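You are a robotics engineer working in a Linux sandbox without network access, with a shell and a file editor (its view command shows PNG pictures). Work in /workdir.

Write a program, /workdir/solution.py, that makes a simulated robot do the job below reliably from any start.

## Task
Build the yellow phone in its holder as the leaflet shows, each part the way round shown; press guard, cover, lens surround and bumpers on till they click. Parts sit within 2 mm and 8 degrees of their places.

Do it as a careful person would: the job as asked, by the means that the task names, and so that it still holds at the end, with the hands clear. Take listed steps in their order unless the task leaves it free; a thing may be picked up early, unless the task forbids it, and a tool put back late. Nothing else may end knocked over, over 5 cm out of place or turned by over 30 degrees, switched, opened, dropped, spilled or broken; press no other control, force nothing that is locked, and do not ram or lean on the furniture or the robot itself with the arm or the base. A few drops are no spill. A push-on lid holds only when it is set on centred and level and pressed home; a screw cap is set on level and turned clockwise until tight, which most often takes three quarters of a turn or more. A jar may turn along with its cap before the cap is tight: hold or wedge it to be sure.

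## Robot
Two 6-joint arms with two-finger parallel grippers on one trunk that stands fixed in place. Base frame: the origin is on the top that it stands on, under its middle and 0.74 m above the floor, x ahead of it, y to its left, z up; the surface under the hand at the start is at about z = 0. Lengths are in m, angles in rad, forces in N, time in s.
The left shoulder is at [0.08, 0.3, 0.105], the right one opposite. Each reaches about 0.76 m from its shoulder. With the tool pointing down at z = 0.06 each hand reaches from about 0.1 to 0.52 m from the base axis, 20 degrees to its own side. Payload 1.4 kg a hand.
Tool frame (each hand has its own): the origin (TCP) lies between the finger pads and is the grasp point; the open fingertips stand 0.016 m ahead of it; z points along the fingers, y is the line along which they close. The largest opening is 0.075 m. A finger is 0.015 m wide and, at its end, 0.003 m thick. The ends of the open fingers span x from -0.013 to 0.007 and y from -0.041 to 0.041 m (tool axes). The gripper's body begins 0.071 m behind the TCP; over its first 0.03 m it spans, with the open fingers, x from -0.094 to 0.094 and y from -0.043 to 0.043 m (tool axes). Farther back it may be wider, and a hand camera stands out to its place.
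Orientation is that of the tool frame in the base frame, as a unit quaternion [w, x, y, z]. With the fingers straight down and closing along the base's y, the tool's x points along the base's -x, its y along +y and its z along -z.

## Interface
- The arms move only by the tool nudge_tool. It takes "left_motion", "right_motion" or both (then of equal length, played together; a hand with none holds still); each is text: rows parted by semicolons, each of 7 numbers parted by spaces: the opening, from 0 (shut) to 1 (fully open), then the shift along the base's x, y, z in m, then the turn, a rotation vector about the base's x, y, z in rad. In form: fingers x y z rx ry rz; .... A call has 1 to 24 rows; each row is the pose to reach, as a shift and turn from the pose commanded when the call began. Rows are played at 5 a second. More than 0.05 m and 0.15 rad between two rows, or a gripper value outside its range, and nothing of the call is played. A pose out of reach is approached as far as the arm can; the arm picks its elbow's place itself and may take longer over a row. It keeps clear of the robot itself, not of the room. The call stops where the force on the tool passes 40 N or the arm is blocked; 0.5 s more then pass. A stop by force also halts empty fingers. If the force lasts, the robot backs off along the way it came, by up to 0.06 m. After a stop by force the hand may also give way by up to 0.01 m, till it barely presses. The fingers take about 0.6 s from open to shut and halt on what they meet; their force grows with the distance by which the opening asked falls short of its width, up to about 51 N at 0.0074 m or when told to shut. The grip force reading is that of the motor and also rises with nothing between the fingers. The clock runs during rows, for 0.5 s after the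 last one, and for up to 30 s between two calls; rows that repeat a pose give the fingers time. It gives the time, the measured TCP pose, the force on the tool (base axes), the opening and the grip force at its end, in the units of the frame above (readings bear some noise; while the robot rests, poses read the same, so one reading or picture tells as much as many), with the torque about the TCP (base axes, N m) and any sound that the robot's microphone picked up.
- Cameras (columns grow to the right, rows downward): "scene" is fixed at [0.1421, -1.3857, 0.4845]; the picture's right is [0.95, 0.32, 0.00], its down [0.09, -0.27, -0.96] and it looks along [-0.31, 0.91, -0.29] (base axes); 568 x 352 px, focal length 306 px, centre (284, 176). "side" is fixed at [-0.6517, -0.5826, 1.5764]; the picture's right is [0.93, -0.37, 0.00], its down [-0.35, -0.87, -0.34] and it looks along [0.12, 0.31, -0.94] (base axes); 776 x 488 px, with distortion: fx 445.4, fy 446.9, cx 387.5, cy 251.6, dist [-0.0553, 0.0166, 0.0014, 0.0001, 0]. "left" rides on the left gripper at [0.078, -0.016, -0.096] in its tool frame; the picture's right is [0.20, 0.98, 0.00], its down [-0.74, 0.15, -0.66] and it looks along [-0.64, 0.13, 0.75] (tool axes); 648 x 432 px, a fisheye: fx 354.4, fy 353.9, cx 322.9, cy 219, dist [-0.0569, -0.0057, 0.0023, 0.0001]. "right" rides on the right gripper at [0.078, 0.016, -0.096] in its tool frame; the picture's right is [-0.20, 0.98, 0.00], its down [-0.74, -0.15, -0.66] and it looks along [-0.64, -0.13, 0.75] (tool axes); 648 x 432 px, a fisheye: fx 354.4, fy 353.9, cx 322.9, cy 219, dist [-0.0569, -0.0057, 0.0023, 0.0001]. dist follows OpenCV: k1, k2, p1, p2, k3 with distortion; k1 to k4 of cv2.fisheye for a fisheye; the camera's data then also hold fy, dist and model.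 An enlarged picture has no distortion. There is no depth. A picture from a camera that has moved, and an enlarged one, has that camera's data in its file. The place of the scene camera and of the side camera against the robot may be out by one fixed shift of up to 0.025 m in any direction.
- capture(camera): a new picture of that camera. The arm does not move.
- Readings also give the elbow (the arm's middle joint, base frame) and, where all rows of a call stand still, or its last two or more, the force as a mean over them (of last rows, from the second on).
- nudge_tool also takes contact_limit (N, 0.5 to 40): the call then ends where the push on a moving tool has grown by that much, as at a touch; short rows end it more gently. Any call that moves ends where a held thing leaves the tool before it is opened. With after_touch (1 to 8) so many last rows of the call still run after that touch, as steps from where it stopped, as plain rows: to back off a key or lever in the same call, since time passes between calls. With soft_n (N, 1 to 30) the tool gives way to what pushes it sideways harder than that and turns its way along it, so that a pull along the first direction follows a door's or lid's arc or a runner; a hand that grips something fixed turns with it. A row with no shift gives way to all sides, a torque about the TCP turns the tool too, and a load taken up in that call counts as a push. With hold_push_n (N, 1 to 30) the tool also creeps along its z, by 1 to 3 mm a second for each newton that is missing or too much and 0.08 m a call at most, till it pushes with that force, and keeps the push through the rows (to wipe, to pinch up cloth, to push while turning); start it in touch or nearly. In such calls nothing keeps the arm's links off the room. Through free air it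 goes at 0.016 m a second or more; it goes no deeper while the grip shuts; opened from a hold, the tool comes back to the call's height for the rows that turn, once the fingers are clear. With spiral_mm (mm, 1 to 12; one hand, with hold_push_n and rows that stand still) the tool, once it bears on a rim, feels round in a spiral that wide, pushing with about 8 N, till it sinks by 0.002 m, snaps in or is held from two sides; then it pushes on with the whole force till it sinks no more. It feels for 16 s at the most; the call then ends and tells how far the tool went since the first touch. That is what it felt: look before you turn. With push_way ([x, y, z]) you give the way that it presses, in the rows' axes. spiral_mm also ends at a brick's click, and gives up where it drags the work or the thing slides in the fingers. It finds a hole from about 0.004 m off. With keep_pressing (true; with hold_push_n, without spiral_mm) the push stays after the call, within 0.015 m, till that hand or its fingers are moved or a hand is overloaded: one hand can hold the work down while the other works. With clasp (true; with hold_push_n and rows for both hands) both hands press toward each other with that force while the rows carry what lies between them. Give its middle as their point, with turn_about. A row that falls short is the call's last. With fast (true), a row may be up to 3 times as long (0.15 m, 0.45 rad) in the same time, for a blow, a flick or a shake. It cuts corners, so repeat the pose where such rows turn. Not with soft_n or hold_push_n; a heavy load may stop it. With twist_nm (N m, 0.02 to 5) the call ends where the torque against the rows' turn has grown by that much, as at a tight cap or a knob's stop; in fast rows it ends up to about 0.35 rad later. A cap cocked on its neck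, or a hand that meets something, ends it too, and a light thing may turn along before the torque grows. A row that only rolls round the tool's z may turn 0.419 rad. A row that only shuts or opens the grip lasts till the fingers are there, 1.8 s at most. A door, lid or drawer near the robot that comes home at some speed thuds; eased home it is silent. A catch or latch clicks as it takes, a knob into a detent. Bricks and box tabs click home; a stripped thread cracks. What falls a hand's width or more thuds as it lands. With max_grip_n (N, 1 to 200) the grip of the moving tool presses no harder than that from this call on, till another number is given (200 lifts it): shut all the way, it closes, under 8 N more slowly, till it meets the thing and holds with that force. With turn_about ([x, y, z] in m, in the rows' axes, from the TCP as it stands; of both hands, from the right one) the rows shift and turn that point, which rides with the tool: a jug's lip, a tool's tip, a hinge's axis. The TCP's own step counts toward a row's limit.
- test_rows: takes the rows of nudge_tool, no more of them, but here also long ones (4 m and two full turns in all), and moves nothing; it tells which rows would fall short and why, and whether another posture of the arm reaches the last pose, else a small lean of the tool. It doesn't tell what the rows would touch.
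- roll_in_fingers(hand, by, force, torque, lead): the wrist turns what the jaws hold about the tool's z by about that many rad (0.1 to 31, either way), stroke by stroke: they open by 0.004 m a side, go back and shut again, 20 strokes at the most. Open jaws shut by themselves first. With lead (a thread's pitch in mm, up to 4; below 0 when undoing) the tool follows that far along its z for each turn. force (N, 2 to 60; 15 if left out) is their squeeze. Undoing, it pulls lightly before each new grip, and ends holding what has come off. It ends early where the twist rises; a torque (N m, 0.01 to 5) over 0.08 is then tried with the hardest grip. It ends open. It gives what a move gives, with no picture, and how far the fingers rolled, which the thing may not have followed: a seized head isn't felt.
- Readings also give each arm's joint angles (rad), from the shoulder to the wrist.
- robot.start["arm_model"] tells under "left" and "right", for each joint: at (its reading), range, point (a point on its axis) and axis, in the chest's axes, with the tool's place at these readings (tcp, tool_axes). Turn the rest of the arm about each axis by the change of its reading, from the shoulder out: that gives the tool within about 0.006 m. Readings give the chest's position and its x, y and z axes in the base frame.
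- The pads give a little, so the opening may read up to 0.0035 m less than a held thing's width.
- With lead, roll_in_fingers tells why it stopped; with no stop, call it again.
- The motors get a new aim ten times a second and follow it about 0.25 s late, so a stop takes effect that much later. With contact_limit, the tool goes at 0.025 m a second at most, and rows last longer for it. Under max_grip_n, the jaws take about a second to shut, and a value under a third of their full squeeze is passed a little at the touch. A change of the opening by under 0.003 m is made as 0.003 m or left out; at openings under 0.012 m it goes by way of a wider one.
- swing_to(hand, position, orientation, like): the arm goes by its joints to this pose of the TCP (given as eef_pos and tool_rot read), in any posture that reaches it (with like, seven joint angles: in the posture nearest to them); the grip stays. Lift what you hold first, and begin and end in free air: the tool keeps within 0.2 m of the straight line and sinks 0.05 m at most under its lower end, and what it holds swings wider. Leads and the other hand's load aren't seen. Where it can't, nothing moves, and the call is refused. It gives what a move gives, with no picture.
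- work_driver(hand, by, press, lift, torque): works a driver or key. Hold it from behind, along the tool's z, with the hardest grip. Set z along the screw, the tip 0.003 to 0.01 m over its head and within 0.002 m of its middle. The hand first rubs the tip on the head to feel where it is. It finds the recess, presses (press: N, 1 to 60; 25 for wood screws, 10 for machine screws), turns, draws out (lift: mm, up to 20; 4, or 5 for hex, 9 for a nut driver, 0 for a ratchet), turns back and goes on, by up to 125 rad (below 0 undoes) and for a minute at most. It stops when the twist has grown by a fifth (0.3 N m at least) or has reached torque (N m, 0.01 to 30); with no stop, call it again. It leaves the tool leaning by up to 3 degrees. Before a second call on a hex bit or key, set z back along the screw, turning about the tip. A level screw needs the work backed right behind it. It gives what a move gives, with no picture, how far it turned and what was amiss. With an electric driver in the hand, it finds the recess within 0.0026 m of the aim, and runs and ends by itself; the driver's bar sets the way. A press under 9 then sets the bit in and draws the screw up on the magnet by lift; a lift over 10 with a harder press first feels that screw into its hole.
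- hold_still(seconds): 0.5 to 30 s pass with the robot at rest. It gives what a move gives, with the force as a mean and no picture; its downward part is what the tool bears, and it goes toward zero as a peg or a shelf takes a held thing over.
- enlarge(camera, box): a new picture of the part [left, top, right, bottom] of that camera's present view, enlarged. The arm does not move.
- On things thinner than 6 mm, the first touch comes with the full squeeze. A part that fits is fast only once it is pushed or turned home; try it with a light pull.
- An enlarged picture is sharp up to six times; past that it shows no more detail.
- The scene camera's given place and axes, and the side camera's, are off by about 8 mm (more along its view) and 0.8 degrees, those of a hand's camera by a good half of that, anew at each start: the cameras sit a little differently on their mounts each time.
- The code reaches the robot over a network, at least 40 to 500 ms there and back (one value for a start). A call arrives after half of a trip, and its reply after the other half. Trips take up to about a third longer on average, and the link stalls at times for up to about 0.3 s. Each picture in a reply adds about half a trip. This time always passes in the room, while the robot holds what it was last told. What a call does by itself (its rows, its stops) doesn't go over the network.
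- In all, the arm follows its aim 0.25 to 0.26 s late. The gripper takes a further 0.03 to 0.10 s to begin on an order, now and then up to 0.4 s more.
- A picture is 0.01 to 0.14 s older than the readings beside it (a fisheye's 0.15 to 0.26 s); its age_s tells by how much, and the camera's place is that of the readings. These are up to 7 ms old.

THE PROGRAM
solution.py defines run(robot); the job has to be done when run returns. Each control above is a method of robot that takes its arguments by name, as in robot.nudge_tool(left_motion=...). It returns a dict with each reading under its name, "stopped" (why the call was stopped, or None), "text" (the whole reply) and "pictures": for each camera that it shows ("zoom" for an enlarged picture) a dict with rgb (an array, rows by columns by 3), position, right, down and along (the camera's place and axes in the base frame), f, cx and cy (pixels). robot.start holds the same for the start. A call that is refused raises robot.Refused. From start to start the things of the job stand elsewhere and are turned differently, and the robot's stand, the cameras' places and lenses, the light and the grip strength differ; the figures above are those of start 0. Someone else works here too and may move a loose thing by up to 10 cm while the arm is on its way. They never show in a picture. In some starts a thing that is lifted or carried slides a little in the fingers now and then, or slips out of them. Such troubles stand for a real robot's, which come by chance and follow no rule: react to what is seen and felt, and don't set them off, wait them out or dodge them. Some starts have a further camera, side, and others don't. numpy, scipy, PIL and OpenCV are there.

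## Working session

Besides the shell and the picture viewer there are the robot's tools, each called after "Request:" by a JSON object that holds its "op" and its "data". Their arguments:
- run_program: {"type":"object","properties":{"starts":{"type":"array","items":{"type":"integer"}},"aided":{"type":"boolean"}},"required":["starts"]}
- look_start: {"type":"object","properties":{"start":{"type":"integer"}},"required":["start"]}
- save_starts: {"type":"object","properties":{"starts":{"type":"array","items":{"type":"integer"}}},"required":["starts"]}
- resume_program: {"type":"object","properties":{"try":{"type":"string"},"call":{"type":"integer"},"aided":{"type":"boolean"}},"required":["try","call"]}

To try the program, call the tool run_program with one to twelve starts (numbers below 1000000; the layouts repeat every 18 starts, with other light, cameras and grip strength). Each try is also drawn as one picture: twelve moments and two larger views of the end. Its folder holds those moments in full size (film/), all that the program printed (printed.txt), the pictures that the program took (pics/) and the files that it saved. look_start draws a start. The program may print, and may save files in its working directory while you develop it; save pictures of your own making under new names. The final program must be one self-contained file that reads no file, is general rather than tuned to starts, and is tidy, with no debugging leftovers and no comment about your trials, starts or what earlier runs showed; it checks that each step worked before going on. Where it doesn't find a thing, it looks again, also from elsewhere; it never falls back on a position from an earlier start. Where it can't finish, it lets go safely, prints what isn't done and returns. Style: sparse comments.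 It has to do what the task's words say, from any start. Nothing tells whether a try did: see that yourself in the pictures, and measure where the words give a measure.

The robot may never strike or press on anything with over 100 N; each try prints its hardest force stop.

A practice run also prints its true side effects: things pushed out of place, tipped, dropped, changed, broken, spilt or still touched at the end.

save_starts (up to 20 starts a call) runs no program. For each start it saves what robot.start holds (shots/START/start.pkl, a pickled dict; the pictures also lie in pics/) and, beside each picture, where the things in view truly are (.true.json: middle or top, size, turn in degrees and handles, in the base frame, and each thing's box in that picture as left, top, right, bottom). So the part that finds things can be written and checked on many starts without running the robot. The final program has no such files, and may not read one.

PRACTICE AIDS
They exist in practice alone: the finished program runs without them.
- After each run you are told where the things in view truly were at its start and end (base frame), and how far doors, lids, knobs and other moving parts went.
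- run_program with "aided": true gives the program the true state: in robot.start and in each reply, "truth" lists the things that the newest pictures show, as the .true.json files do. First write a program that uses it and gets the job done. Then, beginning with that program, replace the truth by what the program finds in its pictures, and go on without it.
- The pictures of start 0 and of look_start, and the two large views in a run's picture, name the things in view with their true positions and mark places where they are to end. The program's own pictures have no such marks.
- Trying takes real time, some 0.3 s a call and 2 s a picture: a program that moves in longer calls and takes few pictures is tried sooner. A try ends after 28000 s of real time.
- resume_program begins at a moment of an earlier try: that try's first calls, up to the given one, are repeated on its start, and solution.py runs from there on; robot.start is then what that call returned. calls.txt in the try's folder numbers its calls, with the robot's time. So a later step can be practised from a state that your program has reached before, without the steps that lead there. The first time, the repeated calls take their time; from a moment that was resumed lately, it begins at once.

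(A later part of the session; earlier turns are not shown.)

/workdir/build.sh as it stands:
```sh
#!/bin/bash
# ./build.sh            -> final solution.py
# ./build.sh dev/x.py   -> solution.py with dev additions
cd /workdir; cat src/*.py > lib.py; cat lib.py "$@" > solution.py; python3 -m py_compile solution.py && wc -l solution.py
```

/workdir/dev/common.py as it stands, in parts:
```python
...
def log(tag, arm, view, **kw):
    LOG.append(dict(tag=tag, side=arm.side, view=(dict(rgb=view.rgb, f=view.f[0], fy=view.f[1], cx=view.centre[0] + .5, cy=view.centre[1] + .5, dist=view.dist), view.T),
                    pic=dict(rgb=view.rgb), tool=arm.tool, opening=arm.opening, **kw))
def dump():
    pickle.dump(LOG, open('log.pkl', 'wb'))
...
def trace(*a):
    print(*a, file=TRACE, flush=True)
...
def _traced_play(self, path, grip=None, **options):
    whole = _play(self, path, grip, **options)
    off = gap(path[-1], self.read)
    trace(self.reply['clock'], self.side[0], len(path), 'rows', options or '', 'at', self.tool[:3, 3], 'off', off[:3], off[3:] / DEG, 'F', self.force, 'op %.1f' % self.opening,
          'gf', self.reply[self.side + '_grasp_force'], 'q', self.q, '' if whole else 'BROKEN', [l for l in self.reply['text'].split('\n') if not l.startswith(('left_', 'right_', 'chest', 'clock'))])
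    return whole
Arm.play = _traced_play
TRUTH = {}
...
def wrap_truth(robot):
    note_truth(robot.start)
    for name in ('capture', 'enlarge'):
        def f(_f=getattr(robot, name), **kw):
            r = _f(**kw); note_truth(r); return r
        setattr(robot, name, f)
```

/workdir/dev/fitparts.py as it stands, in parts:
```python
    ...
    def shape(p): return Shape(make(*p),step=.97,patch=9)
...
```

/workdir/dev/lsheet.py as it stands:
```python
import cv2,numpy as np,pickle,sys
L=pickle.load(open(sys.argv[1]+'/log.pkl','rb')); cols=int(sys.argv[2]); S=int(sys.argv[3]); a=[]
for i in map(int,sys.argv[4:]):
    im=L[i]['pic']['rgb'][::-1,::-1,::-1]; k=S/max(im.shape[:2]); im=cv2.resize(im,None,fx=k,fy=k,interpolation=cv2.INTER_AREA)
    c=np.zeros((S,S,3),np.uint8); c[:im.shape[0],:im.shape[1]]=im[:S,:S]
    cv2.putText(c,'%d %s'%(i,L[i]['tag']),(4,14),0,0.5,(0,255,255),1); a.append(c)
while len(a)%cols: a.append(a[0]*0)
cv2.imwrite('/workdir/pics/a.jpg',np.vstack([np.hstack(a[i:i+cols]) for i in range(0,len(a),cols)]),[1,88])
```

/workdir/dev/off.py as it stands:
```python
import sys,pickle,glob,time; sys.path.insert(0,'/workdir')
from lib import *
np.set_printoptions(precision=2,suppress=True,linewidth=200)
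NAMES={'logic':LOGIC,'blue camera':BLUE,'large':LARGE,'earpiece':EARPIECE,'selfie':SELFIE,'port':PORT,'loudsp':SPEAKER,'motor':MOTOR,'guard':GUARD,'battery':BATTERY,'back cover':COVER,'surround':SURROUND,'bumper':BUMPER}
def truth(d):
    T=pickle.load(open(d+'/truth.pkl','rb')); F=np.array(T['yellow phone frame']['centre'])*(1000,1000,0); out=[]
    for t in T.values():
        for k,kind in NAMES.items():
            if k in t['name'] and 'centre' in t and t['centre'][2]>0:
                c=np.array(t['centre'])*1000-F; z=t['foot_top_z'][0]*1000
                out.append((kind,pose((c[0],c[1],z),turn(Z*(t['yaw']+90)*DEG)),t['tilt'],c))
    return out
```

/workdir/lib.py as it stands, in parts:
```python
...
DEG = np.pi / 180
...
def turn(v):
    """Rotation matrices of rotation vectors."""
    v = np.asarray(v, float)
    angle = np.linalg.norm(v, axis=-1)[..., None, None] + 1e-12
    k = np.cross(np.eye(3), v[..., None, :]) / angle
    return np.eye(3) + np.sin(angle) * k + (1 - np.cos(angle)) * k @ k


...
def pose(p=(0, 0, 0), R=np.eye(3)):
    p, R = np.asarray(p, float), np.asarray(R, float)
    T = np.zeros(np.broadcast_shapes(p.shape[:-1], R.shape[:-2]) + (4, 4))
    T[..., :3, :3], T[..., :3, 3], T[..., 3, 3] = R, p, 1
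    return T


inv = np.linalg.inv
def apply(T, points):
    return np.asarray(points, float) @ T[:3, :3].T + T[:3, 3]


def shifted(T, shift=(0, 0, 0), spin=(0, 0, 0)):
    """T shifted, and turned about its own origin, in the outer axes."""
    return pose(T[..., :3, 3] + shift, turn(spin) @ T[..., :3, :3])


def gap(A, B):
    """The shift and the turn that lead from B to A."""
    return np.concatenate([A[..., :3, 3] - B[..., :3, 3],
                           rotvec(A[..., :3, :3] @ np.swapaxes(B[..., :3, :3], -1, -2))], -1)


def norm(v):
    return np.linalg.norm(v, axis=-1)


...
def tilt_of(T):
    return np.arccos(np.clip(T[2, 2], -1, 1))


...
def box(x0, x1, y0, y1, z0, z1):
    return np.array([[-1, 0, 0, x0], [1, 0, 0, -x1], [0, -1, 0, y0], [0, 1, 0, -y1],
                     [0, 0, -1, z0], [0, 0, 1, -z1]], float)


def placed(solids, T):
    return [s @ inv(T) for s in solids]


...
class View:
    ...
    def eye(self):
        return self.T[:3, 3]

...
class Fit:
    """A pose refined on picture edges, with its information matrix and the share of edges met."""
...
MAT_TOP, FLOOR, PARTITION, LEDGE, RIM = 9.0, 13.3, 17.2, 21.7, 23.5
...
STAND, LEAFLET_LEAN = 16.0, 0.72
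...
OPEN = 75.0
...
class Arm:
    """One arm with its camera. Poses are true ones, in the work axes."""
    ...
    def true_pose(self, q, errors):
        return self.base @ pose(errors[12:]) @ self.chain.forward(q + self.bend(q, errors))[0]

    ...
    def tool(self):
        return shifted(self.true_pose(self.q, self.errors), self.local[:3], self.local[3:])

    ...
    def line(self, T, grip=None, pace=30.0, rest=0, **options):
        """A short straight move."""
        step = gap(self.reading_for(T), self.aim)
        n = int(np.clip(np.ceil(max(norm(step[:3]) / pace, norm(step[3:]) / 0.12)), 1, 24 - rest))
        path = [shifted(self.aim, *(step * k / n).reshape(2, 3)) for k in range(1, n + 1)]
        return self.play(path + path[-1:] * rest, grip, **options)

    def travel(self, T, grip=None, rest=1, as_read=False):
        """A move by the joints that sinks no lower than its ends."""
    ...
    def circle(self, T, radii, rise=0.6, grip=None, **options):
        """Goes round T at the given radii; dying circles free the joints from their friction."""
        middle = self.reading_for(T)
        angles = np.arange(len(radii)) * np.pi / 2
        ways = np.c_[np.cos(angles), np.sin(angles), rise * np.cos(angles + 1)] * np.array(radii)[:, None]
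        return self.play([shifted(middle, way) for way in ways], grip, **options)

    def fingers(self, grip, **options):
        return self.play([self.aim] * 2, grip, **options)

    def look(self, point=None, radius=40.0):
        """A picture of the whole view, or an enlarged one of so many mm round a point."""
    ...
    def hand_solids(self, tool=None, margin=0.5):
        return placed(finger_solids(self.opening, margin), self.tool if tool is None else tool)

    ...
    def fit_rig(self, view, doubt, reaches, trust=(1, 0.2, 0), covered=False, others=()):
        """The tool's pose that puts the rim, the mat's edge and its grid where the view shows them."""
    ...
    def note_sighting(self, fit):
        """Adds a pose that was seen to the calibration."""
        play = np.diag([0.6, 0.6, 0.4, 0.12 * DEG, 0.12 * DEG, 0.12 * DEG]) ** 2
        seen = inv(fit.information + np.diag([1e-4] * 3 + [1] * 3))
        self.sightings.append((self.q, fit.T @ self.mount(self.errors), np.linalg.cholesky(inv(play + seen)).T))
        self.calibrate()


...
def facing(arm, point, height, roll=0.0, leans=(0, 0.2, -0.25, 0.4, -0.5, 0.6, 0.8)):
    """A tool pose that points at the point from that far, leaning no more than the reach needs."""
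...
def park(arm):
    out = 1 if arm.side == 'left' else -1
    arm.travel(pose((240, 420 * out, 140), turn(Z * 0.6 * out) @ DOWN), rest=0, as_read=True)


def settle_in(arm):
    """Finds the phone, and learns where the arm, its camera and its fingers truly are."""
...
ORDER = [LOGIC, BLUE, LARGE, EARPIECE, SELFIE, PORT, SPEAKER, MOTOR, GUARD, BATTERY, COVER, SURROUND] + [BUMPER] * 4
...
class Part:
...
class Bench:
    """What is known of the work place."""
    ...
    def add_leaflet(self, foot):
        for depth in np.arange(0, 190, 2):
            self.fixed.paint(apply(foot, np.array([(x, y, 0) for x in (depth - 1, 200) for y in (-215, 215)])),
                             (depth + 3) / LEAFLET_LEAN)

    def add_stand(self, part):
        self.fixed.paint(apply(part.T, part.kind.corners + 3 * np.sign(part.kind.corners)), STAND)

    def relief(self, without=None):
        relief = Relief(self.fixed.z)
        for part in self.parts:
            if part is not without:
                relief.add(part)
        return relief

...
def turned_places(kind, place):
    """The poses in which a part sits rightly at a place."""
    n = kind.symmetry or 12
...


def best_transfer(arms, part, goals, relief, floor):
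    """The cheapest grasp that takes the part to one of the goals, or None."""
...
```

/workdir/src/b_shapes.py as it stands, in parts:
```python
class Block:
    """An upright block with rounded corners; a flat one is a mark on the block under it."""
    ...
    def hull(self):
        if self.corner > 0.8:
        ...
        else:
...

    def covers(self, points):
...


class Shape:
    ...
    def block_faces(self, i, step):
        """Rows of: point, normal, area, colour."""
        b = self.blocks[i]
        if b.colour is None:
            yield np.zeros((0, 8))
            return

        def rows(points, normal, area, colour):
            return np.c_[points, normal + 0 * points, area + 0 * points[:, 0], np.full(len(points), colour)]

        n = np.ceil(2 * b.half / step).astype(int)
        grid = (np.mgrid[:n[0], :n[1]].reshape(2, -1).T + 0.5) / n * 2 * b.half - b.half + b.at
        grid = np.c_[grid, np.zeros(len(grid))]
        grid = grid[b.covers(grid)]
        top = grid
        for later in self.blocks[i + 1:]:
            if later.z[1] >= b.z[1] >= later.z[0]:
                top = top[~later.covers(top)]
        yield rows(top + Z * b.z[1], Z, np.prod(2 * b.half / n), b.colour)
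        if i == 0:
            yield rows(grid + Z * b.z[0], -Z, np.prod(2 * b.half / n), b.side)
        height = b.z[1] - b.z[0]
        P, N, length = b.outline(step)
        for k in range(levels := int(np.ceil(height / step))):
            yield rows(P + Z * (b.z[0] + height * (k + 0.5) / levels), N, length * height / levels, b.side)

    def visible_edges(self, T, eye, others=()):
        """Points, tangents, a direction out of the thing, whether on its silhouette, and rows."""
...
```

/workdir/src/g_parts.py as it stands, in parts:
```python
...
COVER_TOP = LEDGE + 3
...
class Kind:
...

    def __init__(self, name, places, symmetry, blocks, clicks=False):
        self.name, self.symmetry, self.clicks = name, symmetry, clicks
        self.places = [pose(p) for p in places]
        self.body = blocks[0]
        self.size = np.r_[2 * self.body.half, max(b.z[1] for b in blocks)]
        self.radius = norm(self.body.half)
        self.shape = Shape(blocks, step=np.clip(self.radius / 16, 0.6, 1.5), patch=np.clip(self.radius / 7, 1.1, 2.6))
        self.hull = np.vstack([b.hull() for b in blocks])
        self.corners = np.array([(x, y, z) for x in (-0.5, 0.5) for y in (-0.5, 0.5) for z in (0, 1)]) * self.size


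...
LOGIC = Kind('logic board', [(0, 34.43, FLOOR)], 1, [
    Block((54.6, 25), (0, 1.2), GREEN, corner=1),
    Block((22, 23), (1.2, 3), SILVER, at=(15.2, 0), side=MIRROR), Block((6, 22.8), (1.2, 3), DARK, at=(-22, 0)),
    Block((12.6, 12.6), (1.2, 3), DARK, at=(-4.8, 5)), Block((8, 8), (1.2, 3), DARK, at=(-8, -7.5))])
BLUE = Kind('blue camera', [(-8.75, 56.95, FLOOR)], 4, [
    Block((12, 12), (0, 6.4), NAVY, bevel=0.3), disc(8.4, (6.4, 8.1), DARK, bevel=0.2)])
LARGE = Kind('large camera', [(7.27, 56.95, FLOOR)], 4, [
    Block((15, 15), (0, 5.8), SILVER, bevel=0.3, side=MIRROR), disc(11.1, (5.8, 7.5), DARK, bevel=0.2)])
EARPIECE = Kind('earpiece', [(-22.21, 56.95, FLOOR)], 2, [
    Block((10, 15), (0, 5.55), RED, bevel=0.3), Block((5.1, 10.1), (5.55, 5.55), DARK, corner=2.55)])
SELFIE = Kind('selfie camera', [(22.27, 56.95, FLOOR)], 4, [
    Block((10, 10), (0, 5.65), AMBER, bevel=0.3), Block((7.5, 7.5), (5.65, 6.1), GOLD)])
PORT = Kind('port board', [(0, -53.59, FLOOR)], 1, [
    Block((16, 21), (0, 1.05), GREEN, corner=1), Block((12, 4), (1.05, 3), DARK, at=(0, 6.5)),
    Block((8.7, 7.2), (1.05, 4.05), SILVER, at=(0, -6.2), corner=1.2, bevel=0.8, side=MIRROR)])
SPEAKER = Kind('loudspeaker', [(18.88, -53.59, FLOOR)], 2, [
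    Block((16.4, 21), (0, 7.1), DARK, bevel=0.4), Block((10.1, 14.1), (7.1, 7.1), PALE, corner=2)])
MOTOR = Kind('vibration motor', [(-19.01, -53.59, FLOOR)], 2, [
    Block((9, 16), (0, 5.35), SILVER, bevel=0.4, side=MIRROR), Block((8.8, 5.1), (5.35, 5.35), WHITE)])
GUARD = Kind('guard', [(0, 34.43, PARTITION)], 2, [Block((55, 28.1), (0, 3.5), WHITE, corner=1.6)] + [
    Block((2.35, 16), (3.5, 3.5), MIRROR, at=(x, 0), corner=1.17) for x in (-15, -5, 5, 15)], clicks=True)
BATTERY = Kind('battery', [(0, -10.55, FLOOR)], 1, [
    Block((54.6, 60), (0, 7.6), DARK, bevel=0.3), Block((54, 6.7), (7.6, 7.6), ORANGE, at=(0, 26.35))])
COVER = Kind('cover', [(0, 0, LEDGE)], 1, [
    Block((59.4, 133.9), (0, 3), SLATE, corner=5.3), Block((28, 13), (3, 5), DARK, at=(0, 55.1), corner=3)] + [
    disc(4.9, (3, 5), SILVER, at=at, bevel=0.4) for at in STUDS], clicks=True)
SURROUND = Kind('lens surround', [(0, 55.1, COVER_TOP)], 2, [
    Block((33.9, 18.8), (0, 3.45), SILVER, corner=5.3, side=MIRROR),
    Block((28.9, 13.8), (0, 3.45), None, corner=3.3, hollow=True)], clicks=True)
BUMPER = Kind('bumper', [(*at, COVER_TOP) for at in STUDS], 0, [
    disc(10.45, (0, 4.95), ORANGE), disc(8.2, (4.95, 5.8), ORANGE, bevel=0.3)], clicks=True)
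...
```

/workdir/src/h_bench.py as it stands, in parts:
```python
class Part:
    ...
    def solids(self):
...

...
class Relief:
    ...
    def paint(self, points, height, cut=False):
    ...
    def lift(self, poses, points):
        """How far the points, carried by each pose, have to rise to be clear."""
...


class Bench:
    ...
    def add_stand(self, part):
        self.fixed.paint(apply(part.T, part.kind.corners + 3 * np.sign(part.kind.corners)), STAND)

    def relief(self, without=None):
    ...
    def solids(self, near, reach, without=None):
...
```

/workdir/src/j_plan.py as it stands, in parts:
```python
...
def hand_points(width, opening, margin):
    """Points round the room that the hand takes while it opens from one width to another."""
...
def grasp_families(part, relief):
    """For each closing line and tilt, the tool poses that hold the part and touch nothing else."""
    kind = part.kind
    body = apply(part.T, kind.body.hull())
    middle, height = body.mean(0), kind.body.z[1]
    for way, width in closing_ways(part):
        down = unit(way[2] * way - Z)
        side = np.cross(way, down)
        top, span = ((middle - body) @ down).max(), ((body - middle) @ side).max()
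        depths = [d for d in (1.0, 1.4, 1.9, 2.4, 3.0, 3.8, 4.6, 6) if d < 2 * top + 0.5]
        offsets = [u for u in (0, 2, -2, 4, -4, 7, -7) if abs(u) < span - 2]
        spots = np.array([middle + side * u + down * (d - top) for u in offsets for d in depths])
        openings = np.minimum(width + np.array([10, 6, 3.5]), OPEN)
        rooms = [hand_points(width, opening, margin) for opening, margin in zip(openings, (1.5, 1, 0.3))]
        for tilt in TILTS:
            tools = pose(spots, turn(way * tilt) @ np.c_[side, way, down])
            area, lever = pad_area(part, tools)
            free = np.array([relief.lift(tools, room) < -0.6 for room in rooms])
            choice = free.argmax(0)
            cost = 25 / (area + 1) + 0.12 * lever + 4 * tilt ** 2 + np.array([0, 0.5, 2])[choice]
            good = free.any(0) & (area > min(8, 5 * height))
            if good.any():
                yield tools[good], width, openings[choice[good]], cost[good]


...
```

```bash
cd /workdir && cat >> dev/off.py <<'E'
import json,types
def layout(s):
    T={}
    for f in glob.glob(f'shots/{s}/pics/*.true.json'):
        for t in json.load(open(f))['things']:
            if 'centre' in t: T[t['name']+str(t['centre'])]=t
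    for f in glob.glob(f'runs/013_start{s}/truth.pkl'):
        for t in pickle.load(open(f,'rb')).values():
            if 'centre' in t: T[t['name']+str(t['centre'])]=t
    for t in T.values():
        for k,o in (('logic',(80,135)),('guard',(80,205)),('back cover',(110,0)),('port',(-5,-170)),('frame',(0,0))):
            if k in t['name']: F=np.r_[np.array(t['centre'][:2])*1000-o,0]
    bench=Bench(); foot=pose((200,0,0))
    for t in T.values():
        c=np.array(t['centre'])*1000-F
        if 'leaflet' in t['name']: foot=pose((c[0]-96.5,c[1],0))
        for k,kind in NAMES.items():
            if k in t['name']:
                z=t['foot_top_z'][0]*1000; P=Part(kind,pose((c[0],c[1],z),turn(Z*(t['yaw']+90)*DEG))); P.tilt=t['tilt']
                if t['tilt']>3:
                    R=turn(Z*(t['yaw']+90)*DEG)@turn(X*t['tilt']*DEG); P.T=pose(c-R[:,2]*kind.size[2]/2,R); P.T[2,3]+=max(z,0)-P.bottom
                bench.parts.append(P)
                if z>14: bench.add_stand(P)
    bench.add_leaflet(foot); bench.foot=foot
    robot=types.SimpleNamespace(start=pickle.load(open(f'shots/{s}/start.pkl','rb')))
    arms=[Arm(robot,x) for x in ('left','right')]
    for a in arms: a.base=pose(-F)
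    return bench,arms,F
E
cat > dev/t7.py <<'E'
from off import *
for s in map(int,sys.argv[1:]):
    bench,arms,F=layout(s); out=[]; t0=time.time()
    for kind in ORDER:
        ps=[p for p in bench.parts if p.kind is kind and not p.seated]
        if not ps: out.append(kind.name[:4]+':none'); continue
        p=ps[0]; place=kind.places[sum(q.seated and q.kind is kind for q in bench.parts)]
        if p.tilt>3: out.append(kind.name[:4]+':tipped')
        else:
            b=best_transfer(arms,p,turned_places(kind,place),bench.relief(p),PARTITION-1 if place[2,3]<15 else place[2,3]+.5)
            out.append(kind.name[:4]+(':--' if not b else ':%s%.1f/d%.1f/t%d'%(b[0].arm.side[0],b[0].cost,b[2],(np.pi-tilt_of(b[0].tool))/DEG)))
        p.T=place; p.seated=True
    print(s,F[:2],'%.0fs'%(time.time()-t0),' '.join(out),flush=True)
E
./build.sh; python3 dev/t7.py $(seq 0 17)
```

```text
993 solution.py
0 [370. -10.] 5s logi:-- blue:l1.3/d2.9/t16 larg:l1.4/d3.0/t0 earp:l4.7/d6.1/t0 self:l3.5/d4.0/t8 port:-- loud:r5.2/d6.1/t16 vibr:r1.1/d2.4/t8 guar:l2.2/d0.5/t0 batt:r3.1/d4.0/t0 cove:-- lens:r2.1/d0.0/t8 bump:l1.1/d0.0/t0 bump:r1.3/d0.0/t0 bump:r0.9/d0.0/t0 bump:none
1 [270.  40.] 2s logi:-- blue:l0.7/d2.1/t0 larg:l1.4/d3.0/t0 earp:none self:l2.4/d3.7/t0 port:-- loud:r3.4/d4.5/t0 vibr:none guar:l1.8/d0.5/t0 batt:r2.9/d4.0/t0 cove:l1.4/d0.7/t0 lens:r1.7/d0.0/t8 bump:none bump:none bump:none bump:none
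2 [370. -10.] 4s logi:-- blue:l0.7/d2.1/t0 larg:l3.8/d3.7/t24 earp:none self:-- port:-- loud:r3.4/d4.5/t0 vibr:none guar:l2.2/d0.5/t0 batt:r3.1/d4.0/t0 cove:-- lens:r2.1/d0.0/t8 bump:l1.1/d0.0/t0 bump:r1.3/d0.0/t0 bump:r0.9/d0.0/t0 bump:none
3 [370. -60.] 4s logi:-- blue:l0.9/d2.9/t8 larg:l1.8/d2.8/t8 earp:none self:l4.1/d4.8/t16 port:-- loud:r5.0/d6.1/t16 vibr:r1.1/d2.4/t8 guar:l2.4/d1.2/t8 batt:r1.5/d2.8/t0 cove:r3.2/d1.0/t8 lens:r1.5/d0.0/t0 bump:r1.4/d0.0/t8 bump:r0.9/d0.0/t0 bump:r0.9/d0.0/t0 bump:none
4 [320.  40.] 2s logi:-- blue:l0.7/d2.1/t0 larg:l1.9/d3.0/t0 earp:l4.7/d6.1/t0 self:l3.9/d4.0/t8 port:-- loud:r3.4/d4.5/t0 vibr:none guar:l1.8/d0.5/t0 batt:r4.0/d4.8/t8 cove:l2.2/d1.0/t8 lens:r2.5/d0.0/t8 bump:none bump:none bump:none bump:none
5 [370. -10.] 4s logi:-- blue:l0.9/d2.1/t0 larg:l1.4/d3.0/t0 earp:none self:l2.7/d3.7/t0 port:-- loud:r4.9/d5.3/t8 vibr:r1.1/d2.4/t8 guar:l2.2/d0.5/t0 batt:r1.4/d2.8/t0 cove:-- lens:r2.1/d0.0/t8 bump:l1.1/d0.0/t0 bump:r1.3/d0.0/t0 bump:r0.9/d0.0/t0 bump:none
6 [370. -10.] 5s logi:-- blue:tipped larg:tipped earp:l5.5/d6.1/t0 self:l2.7/d3.7/t0 port:-- loud:r5.4/d6.1/t16 vibr:r0.8/d2.4/t0 guar:l2.2/d0.5/t0 batt:r1.4/d2.8/t0 cove:-- lens:r2.1/d0.0/t8 bump:r2.0/d0.0/t16 bump:l0.9/d0.0/t0 bump:r1.2/d0.0/t0 bump:l2.8/d0.0/t24
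7 [370.  90.] 4s logi:-- blue:none larg:l0.8/d2.7/t0 earp:l4.7/d6.1/t0 self:l2.9/d3.7/t0 port:-- loud:r4.7/d5.3/t8 vibr:l0.8/d2.4/t0 guar:l1.6/d0.1/t8 batt:r2.6/d3.3/t16 cove:l2.7/d1.0/t8 lens:-- bump:l1.1/d0.0/t0 bump:l1.4/d0.0/t0 bump:r1.5/d0.0/t0 bump:none
8 [320.  90.] 1s logi:-- blue:l1.3/d2.9/t16 larg:l2.0/d2.8/t8 earp:none self:l3.7/d4.0/t8 port:-- loud:l3.4/d4.5/t0 vibr:none guar:l1.8/d0.5/t0 batt:r1.7/d3.0/t8 cove:l1.5/d0.7/t0 lens:-- bump:none bump:none bump:none bump:none
9 [370. -60.] 3s logi:-- blue:l0.9/d2.9/t8 larg:l1.8/d2.8/t8 earp:l4.9/d6.1/t0 self:none port:-- loud:r3.4/d4.5/t0 vibr:none guar:l2.4/d1.2/t8 batt:r1.5/d3.0/t8 cove:r3.2/d1.0/t8 lens:r1.5/d0.0/t0 bump:r1.4/d0.0/t8 bump:r0.9/d0.0/t0 bump:none bump:none
10 [270. -60.] 2s logi:-- blue:r0.9/d2.9/t8 larg:l1.4/d3.0/t0 earp:none self:l2.4/d3.7/t0 port:-- loud:r3.4/d4.5/t0 vibr:none guar:l1.8/d0.5/t0 batt:r1.1/d2.8/t0 cove:r1.3/d0.7/t0 lens:r0.9/d0.0/t0 bump:none bump:none bump:none bump:none
11 [370. -10.] 4s logi:-- blue:r3.1/d2.5/t32 larg:l4.2/d3.7/t24 earp:r5.6/d6.9/t8 self:l2.7/d3.7/t0 port:-- loud:r3.4/d4.5/t0 vibr:r0.8/d2.4/t0 guar:l2.2/d0.5/t0 batt:r2.2/d3.3/t16 cove:-- lens:r2.1/d0.0/t8 bump:r2.0/d0.0/t16 bump:r1.3/d0.0/t0 bump:r0.9/d0.0/t0 bump:none
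12 [370.  40.] 3s logi:-- blue:l1.6/d2.9/t16 larg:l2.5/d2.8/t8 earp:tipped self:l2.4/d3.7/t0 port:-- loud:r4.0/d4.5/t0 vibr:l1.1/d2.4/t8 guar:l1.8/d0.5/t0 batt:-- cove:-- lens:r3.6/d0.0/t16 bump:l0.9/d0.0/t0 bump:tipped bump:r1.3/d0.0/t0 bump:tipped
13 [370. -10.] 4s logi:-- blue:l1.4/d2.1/t0 larg:l2.0/d3.0/t0 earp:none self:l8.2/d6.4/t32 port:-- loud:r3.4/d4.5/t0 vibr:r0.8/d2.4/t0 guar:l2.2/d0.5/t0 batt:r1.5/d3.0/t8 cove:-- lens:r2.1/d0.0/t8 bump:l1.5/d0.0/t0 bump:r1.3/d0.0/t0 bump:r0.9/d0.0/t0 bump:none
14 [320. -10.] 5s logi:-- blue:l0.7/d2.1/t0 larg:l1.4/d3.0/t0 earp:-- self:l4.8/d4.8/t16 port:-- loud:tipped vibr:r0.8/d2.4/t0 guar:l1.8/d0.5/t0 batt:r1.1/d2.8/t0 cove:r2.7/d1.0/t8 lens:r1.5/d0.0/t0 bump:l0.9/d0.0/t0 bump:r0.9/d0.0/t0 bump:r0.9/d0.0/t0 bump:r0.9/d0.0/t0
15 [370.  90.] 5s logi:-- blue:tipped larg:l1.7/d3.0/t0 earp:l5.1/d6.1/t0 self:l2.8/d3.7/t0 port:-- loud:r4.7/d5.3/t8 vibr:-- guar:l1.8/d0.5/t0 batt:l5.2/d4.5/t39 cove:l2.7/d1.0/t8 lens:-- bump:l0.9/d0.0/t0 bump:l0.9/d0.0/t0 bump:r1.5/d0.0/t0 bump:r0.9/d0.0/t0
16 [ 370. -110.] 5s logi:-- blue:tipped larg:tipped earp:r4.7/d6.1/t0 self:l4.3/d4.8/t16 port:-- loud:r3.4/d4.5/t0 vibr:r0.8/d2.4/t0 guar:l3.3/d0.5/t16 batt:r1.1/d2.8/t0 cove:r2.3/d0.7/t0 lens:r0.9/d0.0/t0 bump:r1.3/d0.0/t8 bump:r0.9/d0.0/t0 bump:r1.5/d0.0/t0 bump:l3.8/d0.0/t24
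17 [370.  90.] 2s logi:-- blue:l0.7/d2.1/t0 larg:none earp:none self:l2.6/d3.7/t0 port:-- loud:r4.7/d5.3/t8 vibr:none guar:l1.4/d0.0/t0 batt:r3.0/d3.2/t24 cove:l2.7/d1.0/t8 lens:-- bump:l2.4/d0.0/t24 bump:none bump:none bump:none
```

```bash
cd /workdir && cp runs/012_start1/log.pkl runs/012_start1/log1.pkl 2>/dev/null; python3 dev/lsheet.py runs/012_start1 4 440 16 17 20 21 38 39 40 42 43 27 28 52
```

```text
(no output)
```

View /workdir/pics/a.jpg

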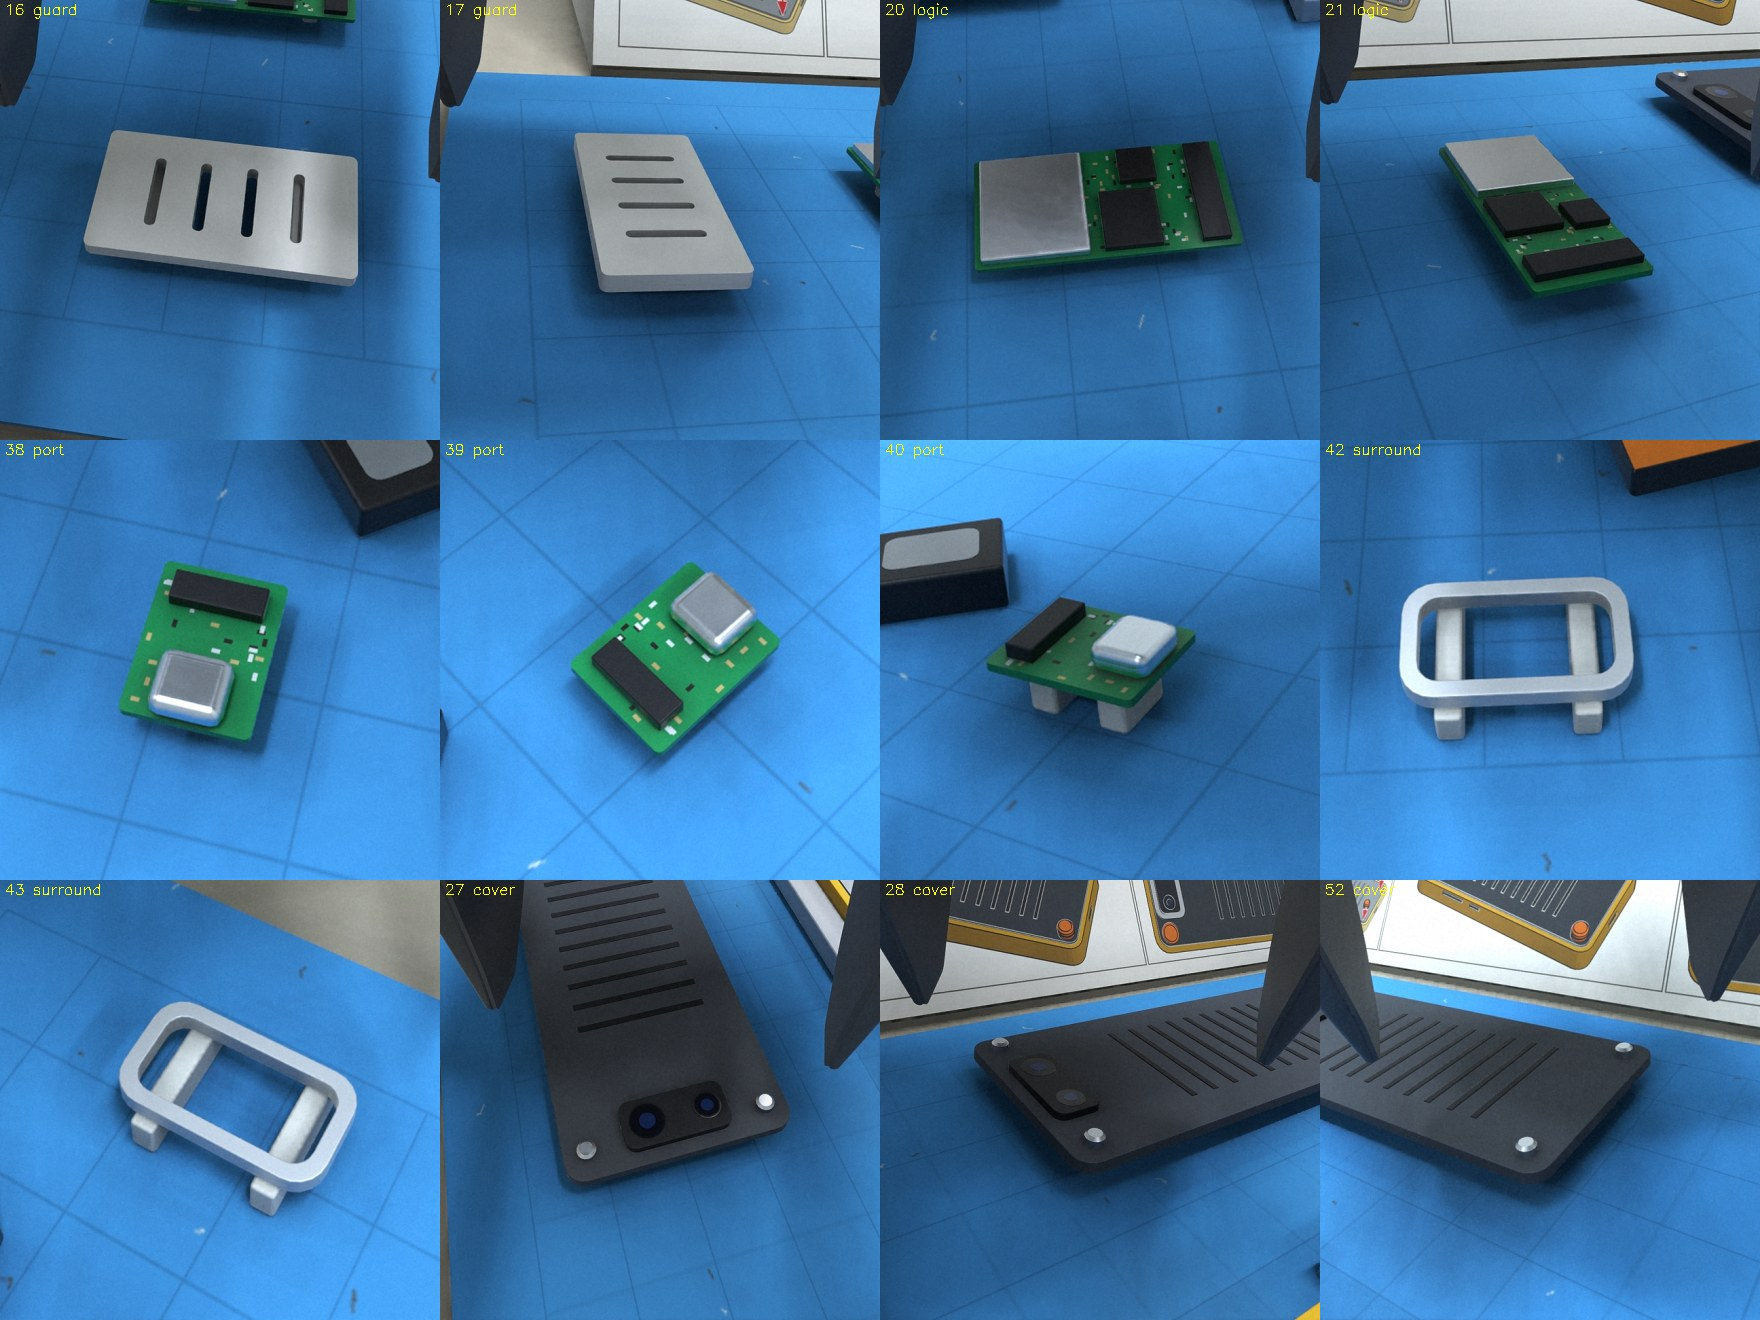

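```bash
cd /workdir && python3 - <<'E'
def sub(f,a,b):
    s=open(f).read(); assert a in s,(f,a); open(f,'w').write(s.replace(a,b,1))
sub('src/h_bench.py','''        self.fixed.paint(apply(part.T, part.kind.corners + 3 * np.sign(part.kind.corners)), STAND)
''','''        size = part.kind.size[:2]
        long = size == size.max()
        for end in (0.29, -0.29):
            bar = Block(np.where(long, 5, size + (8 if part.kind is SURROUND else -5)), (0, 0), None, at=long * size * end)
            self.fixed.paint(apply(part.T, bar.hull()), STAND)
''')
sub('src/g_parts.py','clicks=False):','clicks=False, walls=None):')
sub('src/g_parts.py',"patch=np.clip(self.radius / 7, 1.1, 2.6))","patch=np.clip(self.radius / 7, 1.1, 2.6),\n                           walls=walls)")
sub('src/g_parts.py',"hollow=True)], clicks=True)","""hollow=True)], clicks=True, walls=[
    box(-13, 13, 6.9, 9.4, 0, 3.45), box(-13, 13, -9.4, -6.9, 0, 3.45),
    box(14.45, 16.95, -5.5, 5.5, 0, 3.45), box(-16.95, -14.45, -5.5, 5.5, 0, 3.45)])""")
sub('src/b_shapes.py',"""        top = grid
        for later in self.blocks[i + 1:]:
""","""        top = grid
        for later in self.blocks[i + 1:]:
            if later.hollow:
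                grid = grid[~later.covers(grid)]
""")
sub('src/j_plan.py',"offsets = [u for u in (0, 2, -2, 4, -4, 7, -7) if abs(u) < span - 2]","offsets = [u for u in (0, 2, -2, 4, -4, 7, -7) if abs(u) < span - 2] if span < 50 else (0, 15, -15, 30, -30)")
sub('src/j_plan.py',"0.12 * lever","1.2 * lever / (span + 3)")
E
cat > src/k_work.py <<'E'


def fit_part(view, kind, T, doubt, reaches, others=(), prior=None):
    def edges(T):
        points, tangents, outward, rim, _ = kind.shape.visible_edges(T, view.eye, others)
        return points, tangents, outward, np.where(rim, 1, 0.5), lambda inner, _, outer: norm(inner - outer)

    return Fit(view, edges, T, doubt, reaches, prior)


def doubt_in(T, shifts, turns):
    """A covariance from spreads (mm, degrees) along the axes of T."""
    R = np.kron(np.eye(2), T[:3, :3])
    return R * np.r_[shifts, np.array(turns) * DEG] ** 2 @ R.T
E
cat > dev/e9.py <<'E'
NAMES={'logic':LOGIC,'blue camera':BLUE,'large':LARGE,'earpiece':EARPIECE,'selfie':SELFIE,'port':PORT,'loudsp':SPEAKER,'motor':MOTOR,'guard':GUARD,'battery':BATTERY,'back cover':COVER,'surround':SURROUND,'bumper':BUMPER}
def parts_from_truth(bench):
    F = np.array(TRUTH['yellow phone frame']['centre']) * (1000, 1000, 0)
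    for t in TRUTH.values():
        if 'centre' not in t: continue
        c = np.array(t['centre']) * 1000 - F
        if 'leaflet' in t['name']: bench.add_leaflet(pose((c[0] - 96.5, c[1], 0)))
        for k, kind in NAMES.items():
            if k in t['name'] and t['tilt'] < 3:
                z = t['foot_top_z'][0] * 1000
                p = Part(kind, pose((c[0], c[1], z), turn(Z * (t['yaw'] + 90) * DEG)))
                bench.parts.append(p)
                if z > 14: bench.add_stand(p)

def sight(bench, arm, point, radius, wide, phone=False, held=None, G=None):
    view = arm.look(point, radius)
    others = bench.solids(point, 2 * radius, held) + (placed(held.kind.shape.solids, arm.tool @ G) if held else [])
    covered = any(p.seated and p.kind is COVER for p in bench.parts)
    doubt, reaches = ([3, 3, 2.5] + [0.5 * DEG] * 3, (6, 4, 2, 1, 0.5)) if wide else ([1, 1, 1] + [0.2 * DEG] * 3, (2, 1, 0.5))
    fit = arm.fit_rig(view, doubt, reaches, (1, 0, 0) if phone else (1, 0.3, 0.6), covered, others)
    trace('  rig %.2f' % fit.support, fit.count, gap(fit.T, arm.tool)[:3], gap(fit.T, arm.tool)[3:] / DEG, 'sd', np.sqrt(np.diag(fit.covariance))[:3])
    if fit.count > 30:
        arm.local = gap(fit.T, arm.true_pose(arm.q, arm.errors))
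    view.T = arm.camera
    return view

def steady(arm, T, grip=None):
    arm.circle(T, np.linspace(4, 0, 14), 0.5, grip)

def refit(bench, arm, view, part, wide):
    f = fit_part(view, part.kind, part.T, doubt_in(pose(), (2, 2, 0.05), (.1, .1, 4)), (3, 1.5, .7, .4) if wide else (1, .6, .3), arm.hand_solids() + bench.solids(part.middle, 50, part))
    trace('  part %.2f' % f.support, f.count, gap(f.T, part.T)[:3], gap(f.T, part.T)[3:] / DEG)
    part.T = f.T

def pick(bench, part, grasp):
    arm = grasp.arm
    G = inv(grasp.tool) @ part.T
    arm.travel(shifted(grasp.tool, 45 * Z), max(grasp.opening, 40))
    arm.line(shifted(grasp.tool, 18 * Z), rest=1)
    v = sight(bench, arm, part.middle, 70, True); refit(bench, arm, v, part, True); log('over', arm, v, T=part.T, kind=part.kind.name)
    arm.line(shifted(part.T @ inv(G), 4 * Z), grasp.opening, pace=5)
    for k in range(3):
        arm.circle(part.T @ inv(G), np.linspace(2.5, 0, 12), 0.6)
        v = sight(bench, arm, part.middle, 60, False); refit(bench, arm, v, part, False)
        miss = gap(part.T @ inv(G), arm.tool); trace('  miss', miss[:3], miss[3:] / DEG)
        if abs(miss[2]) < .35 and norm(miss[:2]) < .8: break
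    log('at', arm, v, T=part.T, kind=part.kind.name)
    arm.fingers(0); arm.fingers(0)
    G = inv(arm.tool) @ part.T; G[1, 3] = 0
    trace('  held', arm.opening, grasp.width)
    arm.line(shifted(arm.tool, 35 * Z), pace=10)
    return G

def in_hand(bench, arm, view, part, G, wide):
    T = arm.tool @ G
    f = fit_part(view, part.kind, T, doubt_in(arm.tool, (1, .5, .4), (1, 3, 1.5)) if wide else doubt_in(arm.tool, (.3, .3, .15), (.5, 1.5, .7)), (2, 1, .5, .3) if wide else (.8, .4, .3), arm.hand_solids(margin=.2))
    N = inv(arm.tool) @ f.T
    trace('  in hand %.2f' % f.support, f.count, gap(N, G)[:3], gap(N, G)[3:] / DEG, 'G', N[:3, 3])
    return N

def place(bench, part, grasp, goal, G):
    arm, kind = grasp.arm, part.kind
    relief = bench.relief(part)
    radius = max(45, kind.radius + 15)
    arm.travel(shifted(goal @ inv(G), 40 * Z))
    arm.line(shifted(goal @ inv(G), 14 * Z), rest=1)
    v = sight(bench, arm, goal[:3, 3] + 8 * Z, radius, True, True, part, G); G = in_hand(bench, arm, v, part, G, True); log('above', arm, v, T=arm.tool @ G, kind=kind.name)
    mouth = {GUARD: PARTITION, COVER: RIM, SURROUND: COVER_TOP + 2, BUMPER: COVER_TOP + 2}.get(kind, PARTITION) - goal[2, 3]
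    drop = max(relief.lift(goal @ inv(G), hand_points(grasp.width, grasp.width + 1, .2)), 0)
    trace('  mouth', mouth, 'drop', drop)
    high = max(mouth, drop) + 1.5
    for k in range(3):
        arm.circle(shifted(goal @ inv(G), high * Z), np.linspace(3, 0, 14), 0.4)
        v = sight(bench, arm, goal[:3, 3] + 4 * Z, radius, False, True, part, G); G = in_hand(bench, arm, v, part, G, False)
        miss = gap(shifted(goal, high * Z), arm.tool @ G); trace('  miss', miss[:3], miss[3:] / DEG)
        if norm(miss[:2]) < .3: break
    log('near', arm, v, T=arm.tool @ G, kind=kind.name)
    arm.circle(shifted(goal @ inv(G), (drop - 2) * Z), np.r_[1, 1.5, 2, 2.5, np.linspace(3, 0, 14)], 0.2)
    v = sight(bench, arm, goal[:3, 3] + 4 * Z, radius, False, True, part, G); G = in_hand(bench, arm, v, part, G, False)
    miss = gap(arm.tool @ G, goal); trace('  down at', miss[:3], miss[3:] / DEG, 'tips', arm.tool[2, 3])
    log('down', arm, v, T=arm.tool @ G, kind=kind.name)
    arm.circle(shifted(goal @ inv(G), (miss[2] - .5) * Z), [0, 0])
    arm.fingers(min(grasp.width + 3.5, OPEN))
    arm.line(shifted(arm.tool, 14 * Z), pace=5)
    arm.fingers(min(grasp.width + 30, OPEN))
    part.T = goal
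    v = sight(bench, arm, goal[:3, 3] + 4 * Z, radius, False, True)
    f = fit_part(v, kind, goal, doubt_in(goal, (1, 1, 1), (5, 5, 3)), (2, 1, .5, .3), arm.hand_solids() + bench.solids(part.middle, 50, part))
    trace('  RESULT', kind.name, '%.2f' % f.support, gap(f.T, goal)[:3], gap(f.T, goal)[3:] / DEG)
    log('left', arm, v, T=f.T, kind=kind.name)
    part.seated = True
    if kind.clicks:
        T = pose(goal[:3, 3] + Z * kind.body.z[1], arm.tool[:3, :3])
        if kind is SURROUND: T[:3, 3] += (0, -8, 0)
        arm.line(shifted(T, 8 * Z), 0, rest=3)
        for depth in (1, 3, 6, 10, 15):
            arm.line(shifted(T, -depth * Z), pace=2, rest=2)
            trace('  press', depth, arm.reply.get('sound'), arm.reply['text'][-300:].replace('\n', ' | '))
        arm.line(shifted(T, 14 * Z), rest=1); arm.fingers(OPEN)
        v = sight(bench, arm, goal[:3, 3] + 4 * Z, radius, False, True); log('pressed', arm, v, T=goal, kind=kind.name)
    arm.line(shifted(arm.tool, 30 * Z))

def run(robot):
    wrap_truth(robot)
    arms = [Arm(robot, s) for s in ('left', 'right')]
    for a in arms: park(a)
    try:
        for a in arms:
            out = 1 if a.side == 'left' else -1
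            settle_in(a)
            for x, y in [(155, 140), (25, 140), (-105, 140), (25, 280)]:
                P = np.array([x, y * out, 9.]); T = facing(a, P, 150)
                if T is None: continue
                a.travel(T); v = a.look(P, 110)
                fit = a.fit_rig(v, [3, 3, 2.5] + [0.5 * DEG] * 3, (7, 4, 2, 1, 0.7), (1, 0.3, 0.6))
                if fit.count > 60: a.note_sighting(fit)
            park(a)
        bench = Bench(); parts_from_truth(bench); last = None
        for kind in ORDER:
            ps = [p for p in bench.parts if p.kind is kind and not p.seated]
            if not ps: continue
            part = ps[0]; spot = kind.places[sum(q.seated and q.kind is kind for q in bench.parts)]
            b = best_transfer(arms, part, turned_places(kind, spot), bench.relief(part), PARTITION - 1 if spot[2, 3] < 15 else spot[2, 3] + .5)
            if not b: trace('no plan', kind.name); bench.parts.remove(part); continue
            grasp, goal, drop = b
            trace('=====', kind.name, grasp.arm.side, 'cost %.1f drop %.1f' % (grasp.cost, drop), 'tips', apply(inv(part.T), grasp.tool[:3, 3]), 'tilt', (np.pi - tilt_of(grasp.tool)) / DEG, grasp.width, grasp.opening)
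            if last and last is not grasp.arm: park(last)
            last = grasp.arm
            place(bench, part, grasp, goal, pick(bench, part, grasp))
        park(last)
    finally:
        dump()
E
python3 - <<'E'
s=open('/workdir/dev/common.py').read()
s=s.replace("[l for l in self.reply['text'].split('\\n') if not l.startswith(('left_', 'right_', 'chest', 'clock'))])","[l for l in self.reply['text'].split('\\n') if l and not l.startswith(('left_', 'right_', 'chest', 'clock', 'left joints', 'right joints'))] or '')").replace("'q', self.q, ","")
open('/workdir/dev/common.py','w').write(s)
E
./build.sh dev/common.py dev/e9.py; python3 dev/t7.py 1 10 4 0
```

```text
1182 solution.py
1 [270.  40.] 2s logi:l3.1/d3.7/t0 blue:l0.7/d2.1/t0 larg:l1.4/d3.0/t0 earp:none self:l2.5/d3.7/t0 port:r3.2/d3.9/t0 loud:r3.3/d4.5/t0 vibr:none guar:l1.7/d0.5/t0 batt:r2.8/d4.0/t0 cove:l1.4/d0.7/t0 lens:r0.9/d0.4/t8 bump:none bump:none bump:none bump:none
10 [270. -60.] 2s logi:l3.1/d3.7/t0 blue:r0.9/d2.9/t8 larg:l1.4/d3.0/t0 earp:none self:l2.5/d3.7/t0 port:r3.2/d3.9/t0 loud:r3.3/d4.5/t0 vibr:none guar:l1.7/d0.5/t0 batt:r1.0/d2.8/t0 cove:r1.3/d0.7/t0 lens:r0.7/d0.4/t0 bump:none bump:none bump:none bump:none
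4 [320.  40.] 3s logi:l3.1/d3.7/t0 blue:l0.7/d2.1/t0 larg:l1.8/d3.0/t0 earp:l4.7/d6.1/t0 self:l3.9/d4.5/t8 port:r3.2/d3.9/t0 loud:r3.3/d4.5/t0 vibr:none guar:l1.7/d0.5/t0 batt:r3.9/d4.8/t8 cove:l2.1/d1.0/t8 lens:r1.4/d0.5/t16 bump:none bump:none bump:none bump:none
0 [370. -10.] 6s logi:l3.7/d3.7/t0 blue:l1.3/d2.9/t16 larg:l1.4/d3.0/t0 earp:l4.7/d6.1/t0 self:l3.5/d4.5/t8 port:r3.2/d3.9/t0 loud:r5.2/d6.1/t16 vibr:r1.1/d2.4/t8 guar:l2.0/d0.5/t0 batt:r3.0/d4.0/t0 cove:r4.4/d2.2/t24 lens:r1.3/d0.5/t16 bump:l1.1/d0.0/t0 bump:r1.3/d0.0/t0 bump:r0.9/d0.0/t0 bump:none
```

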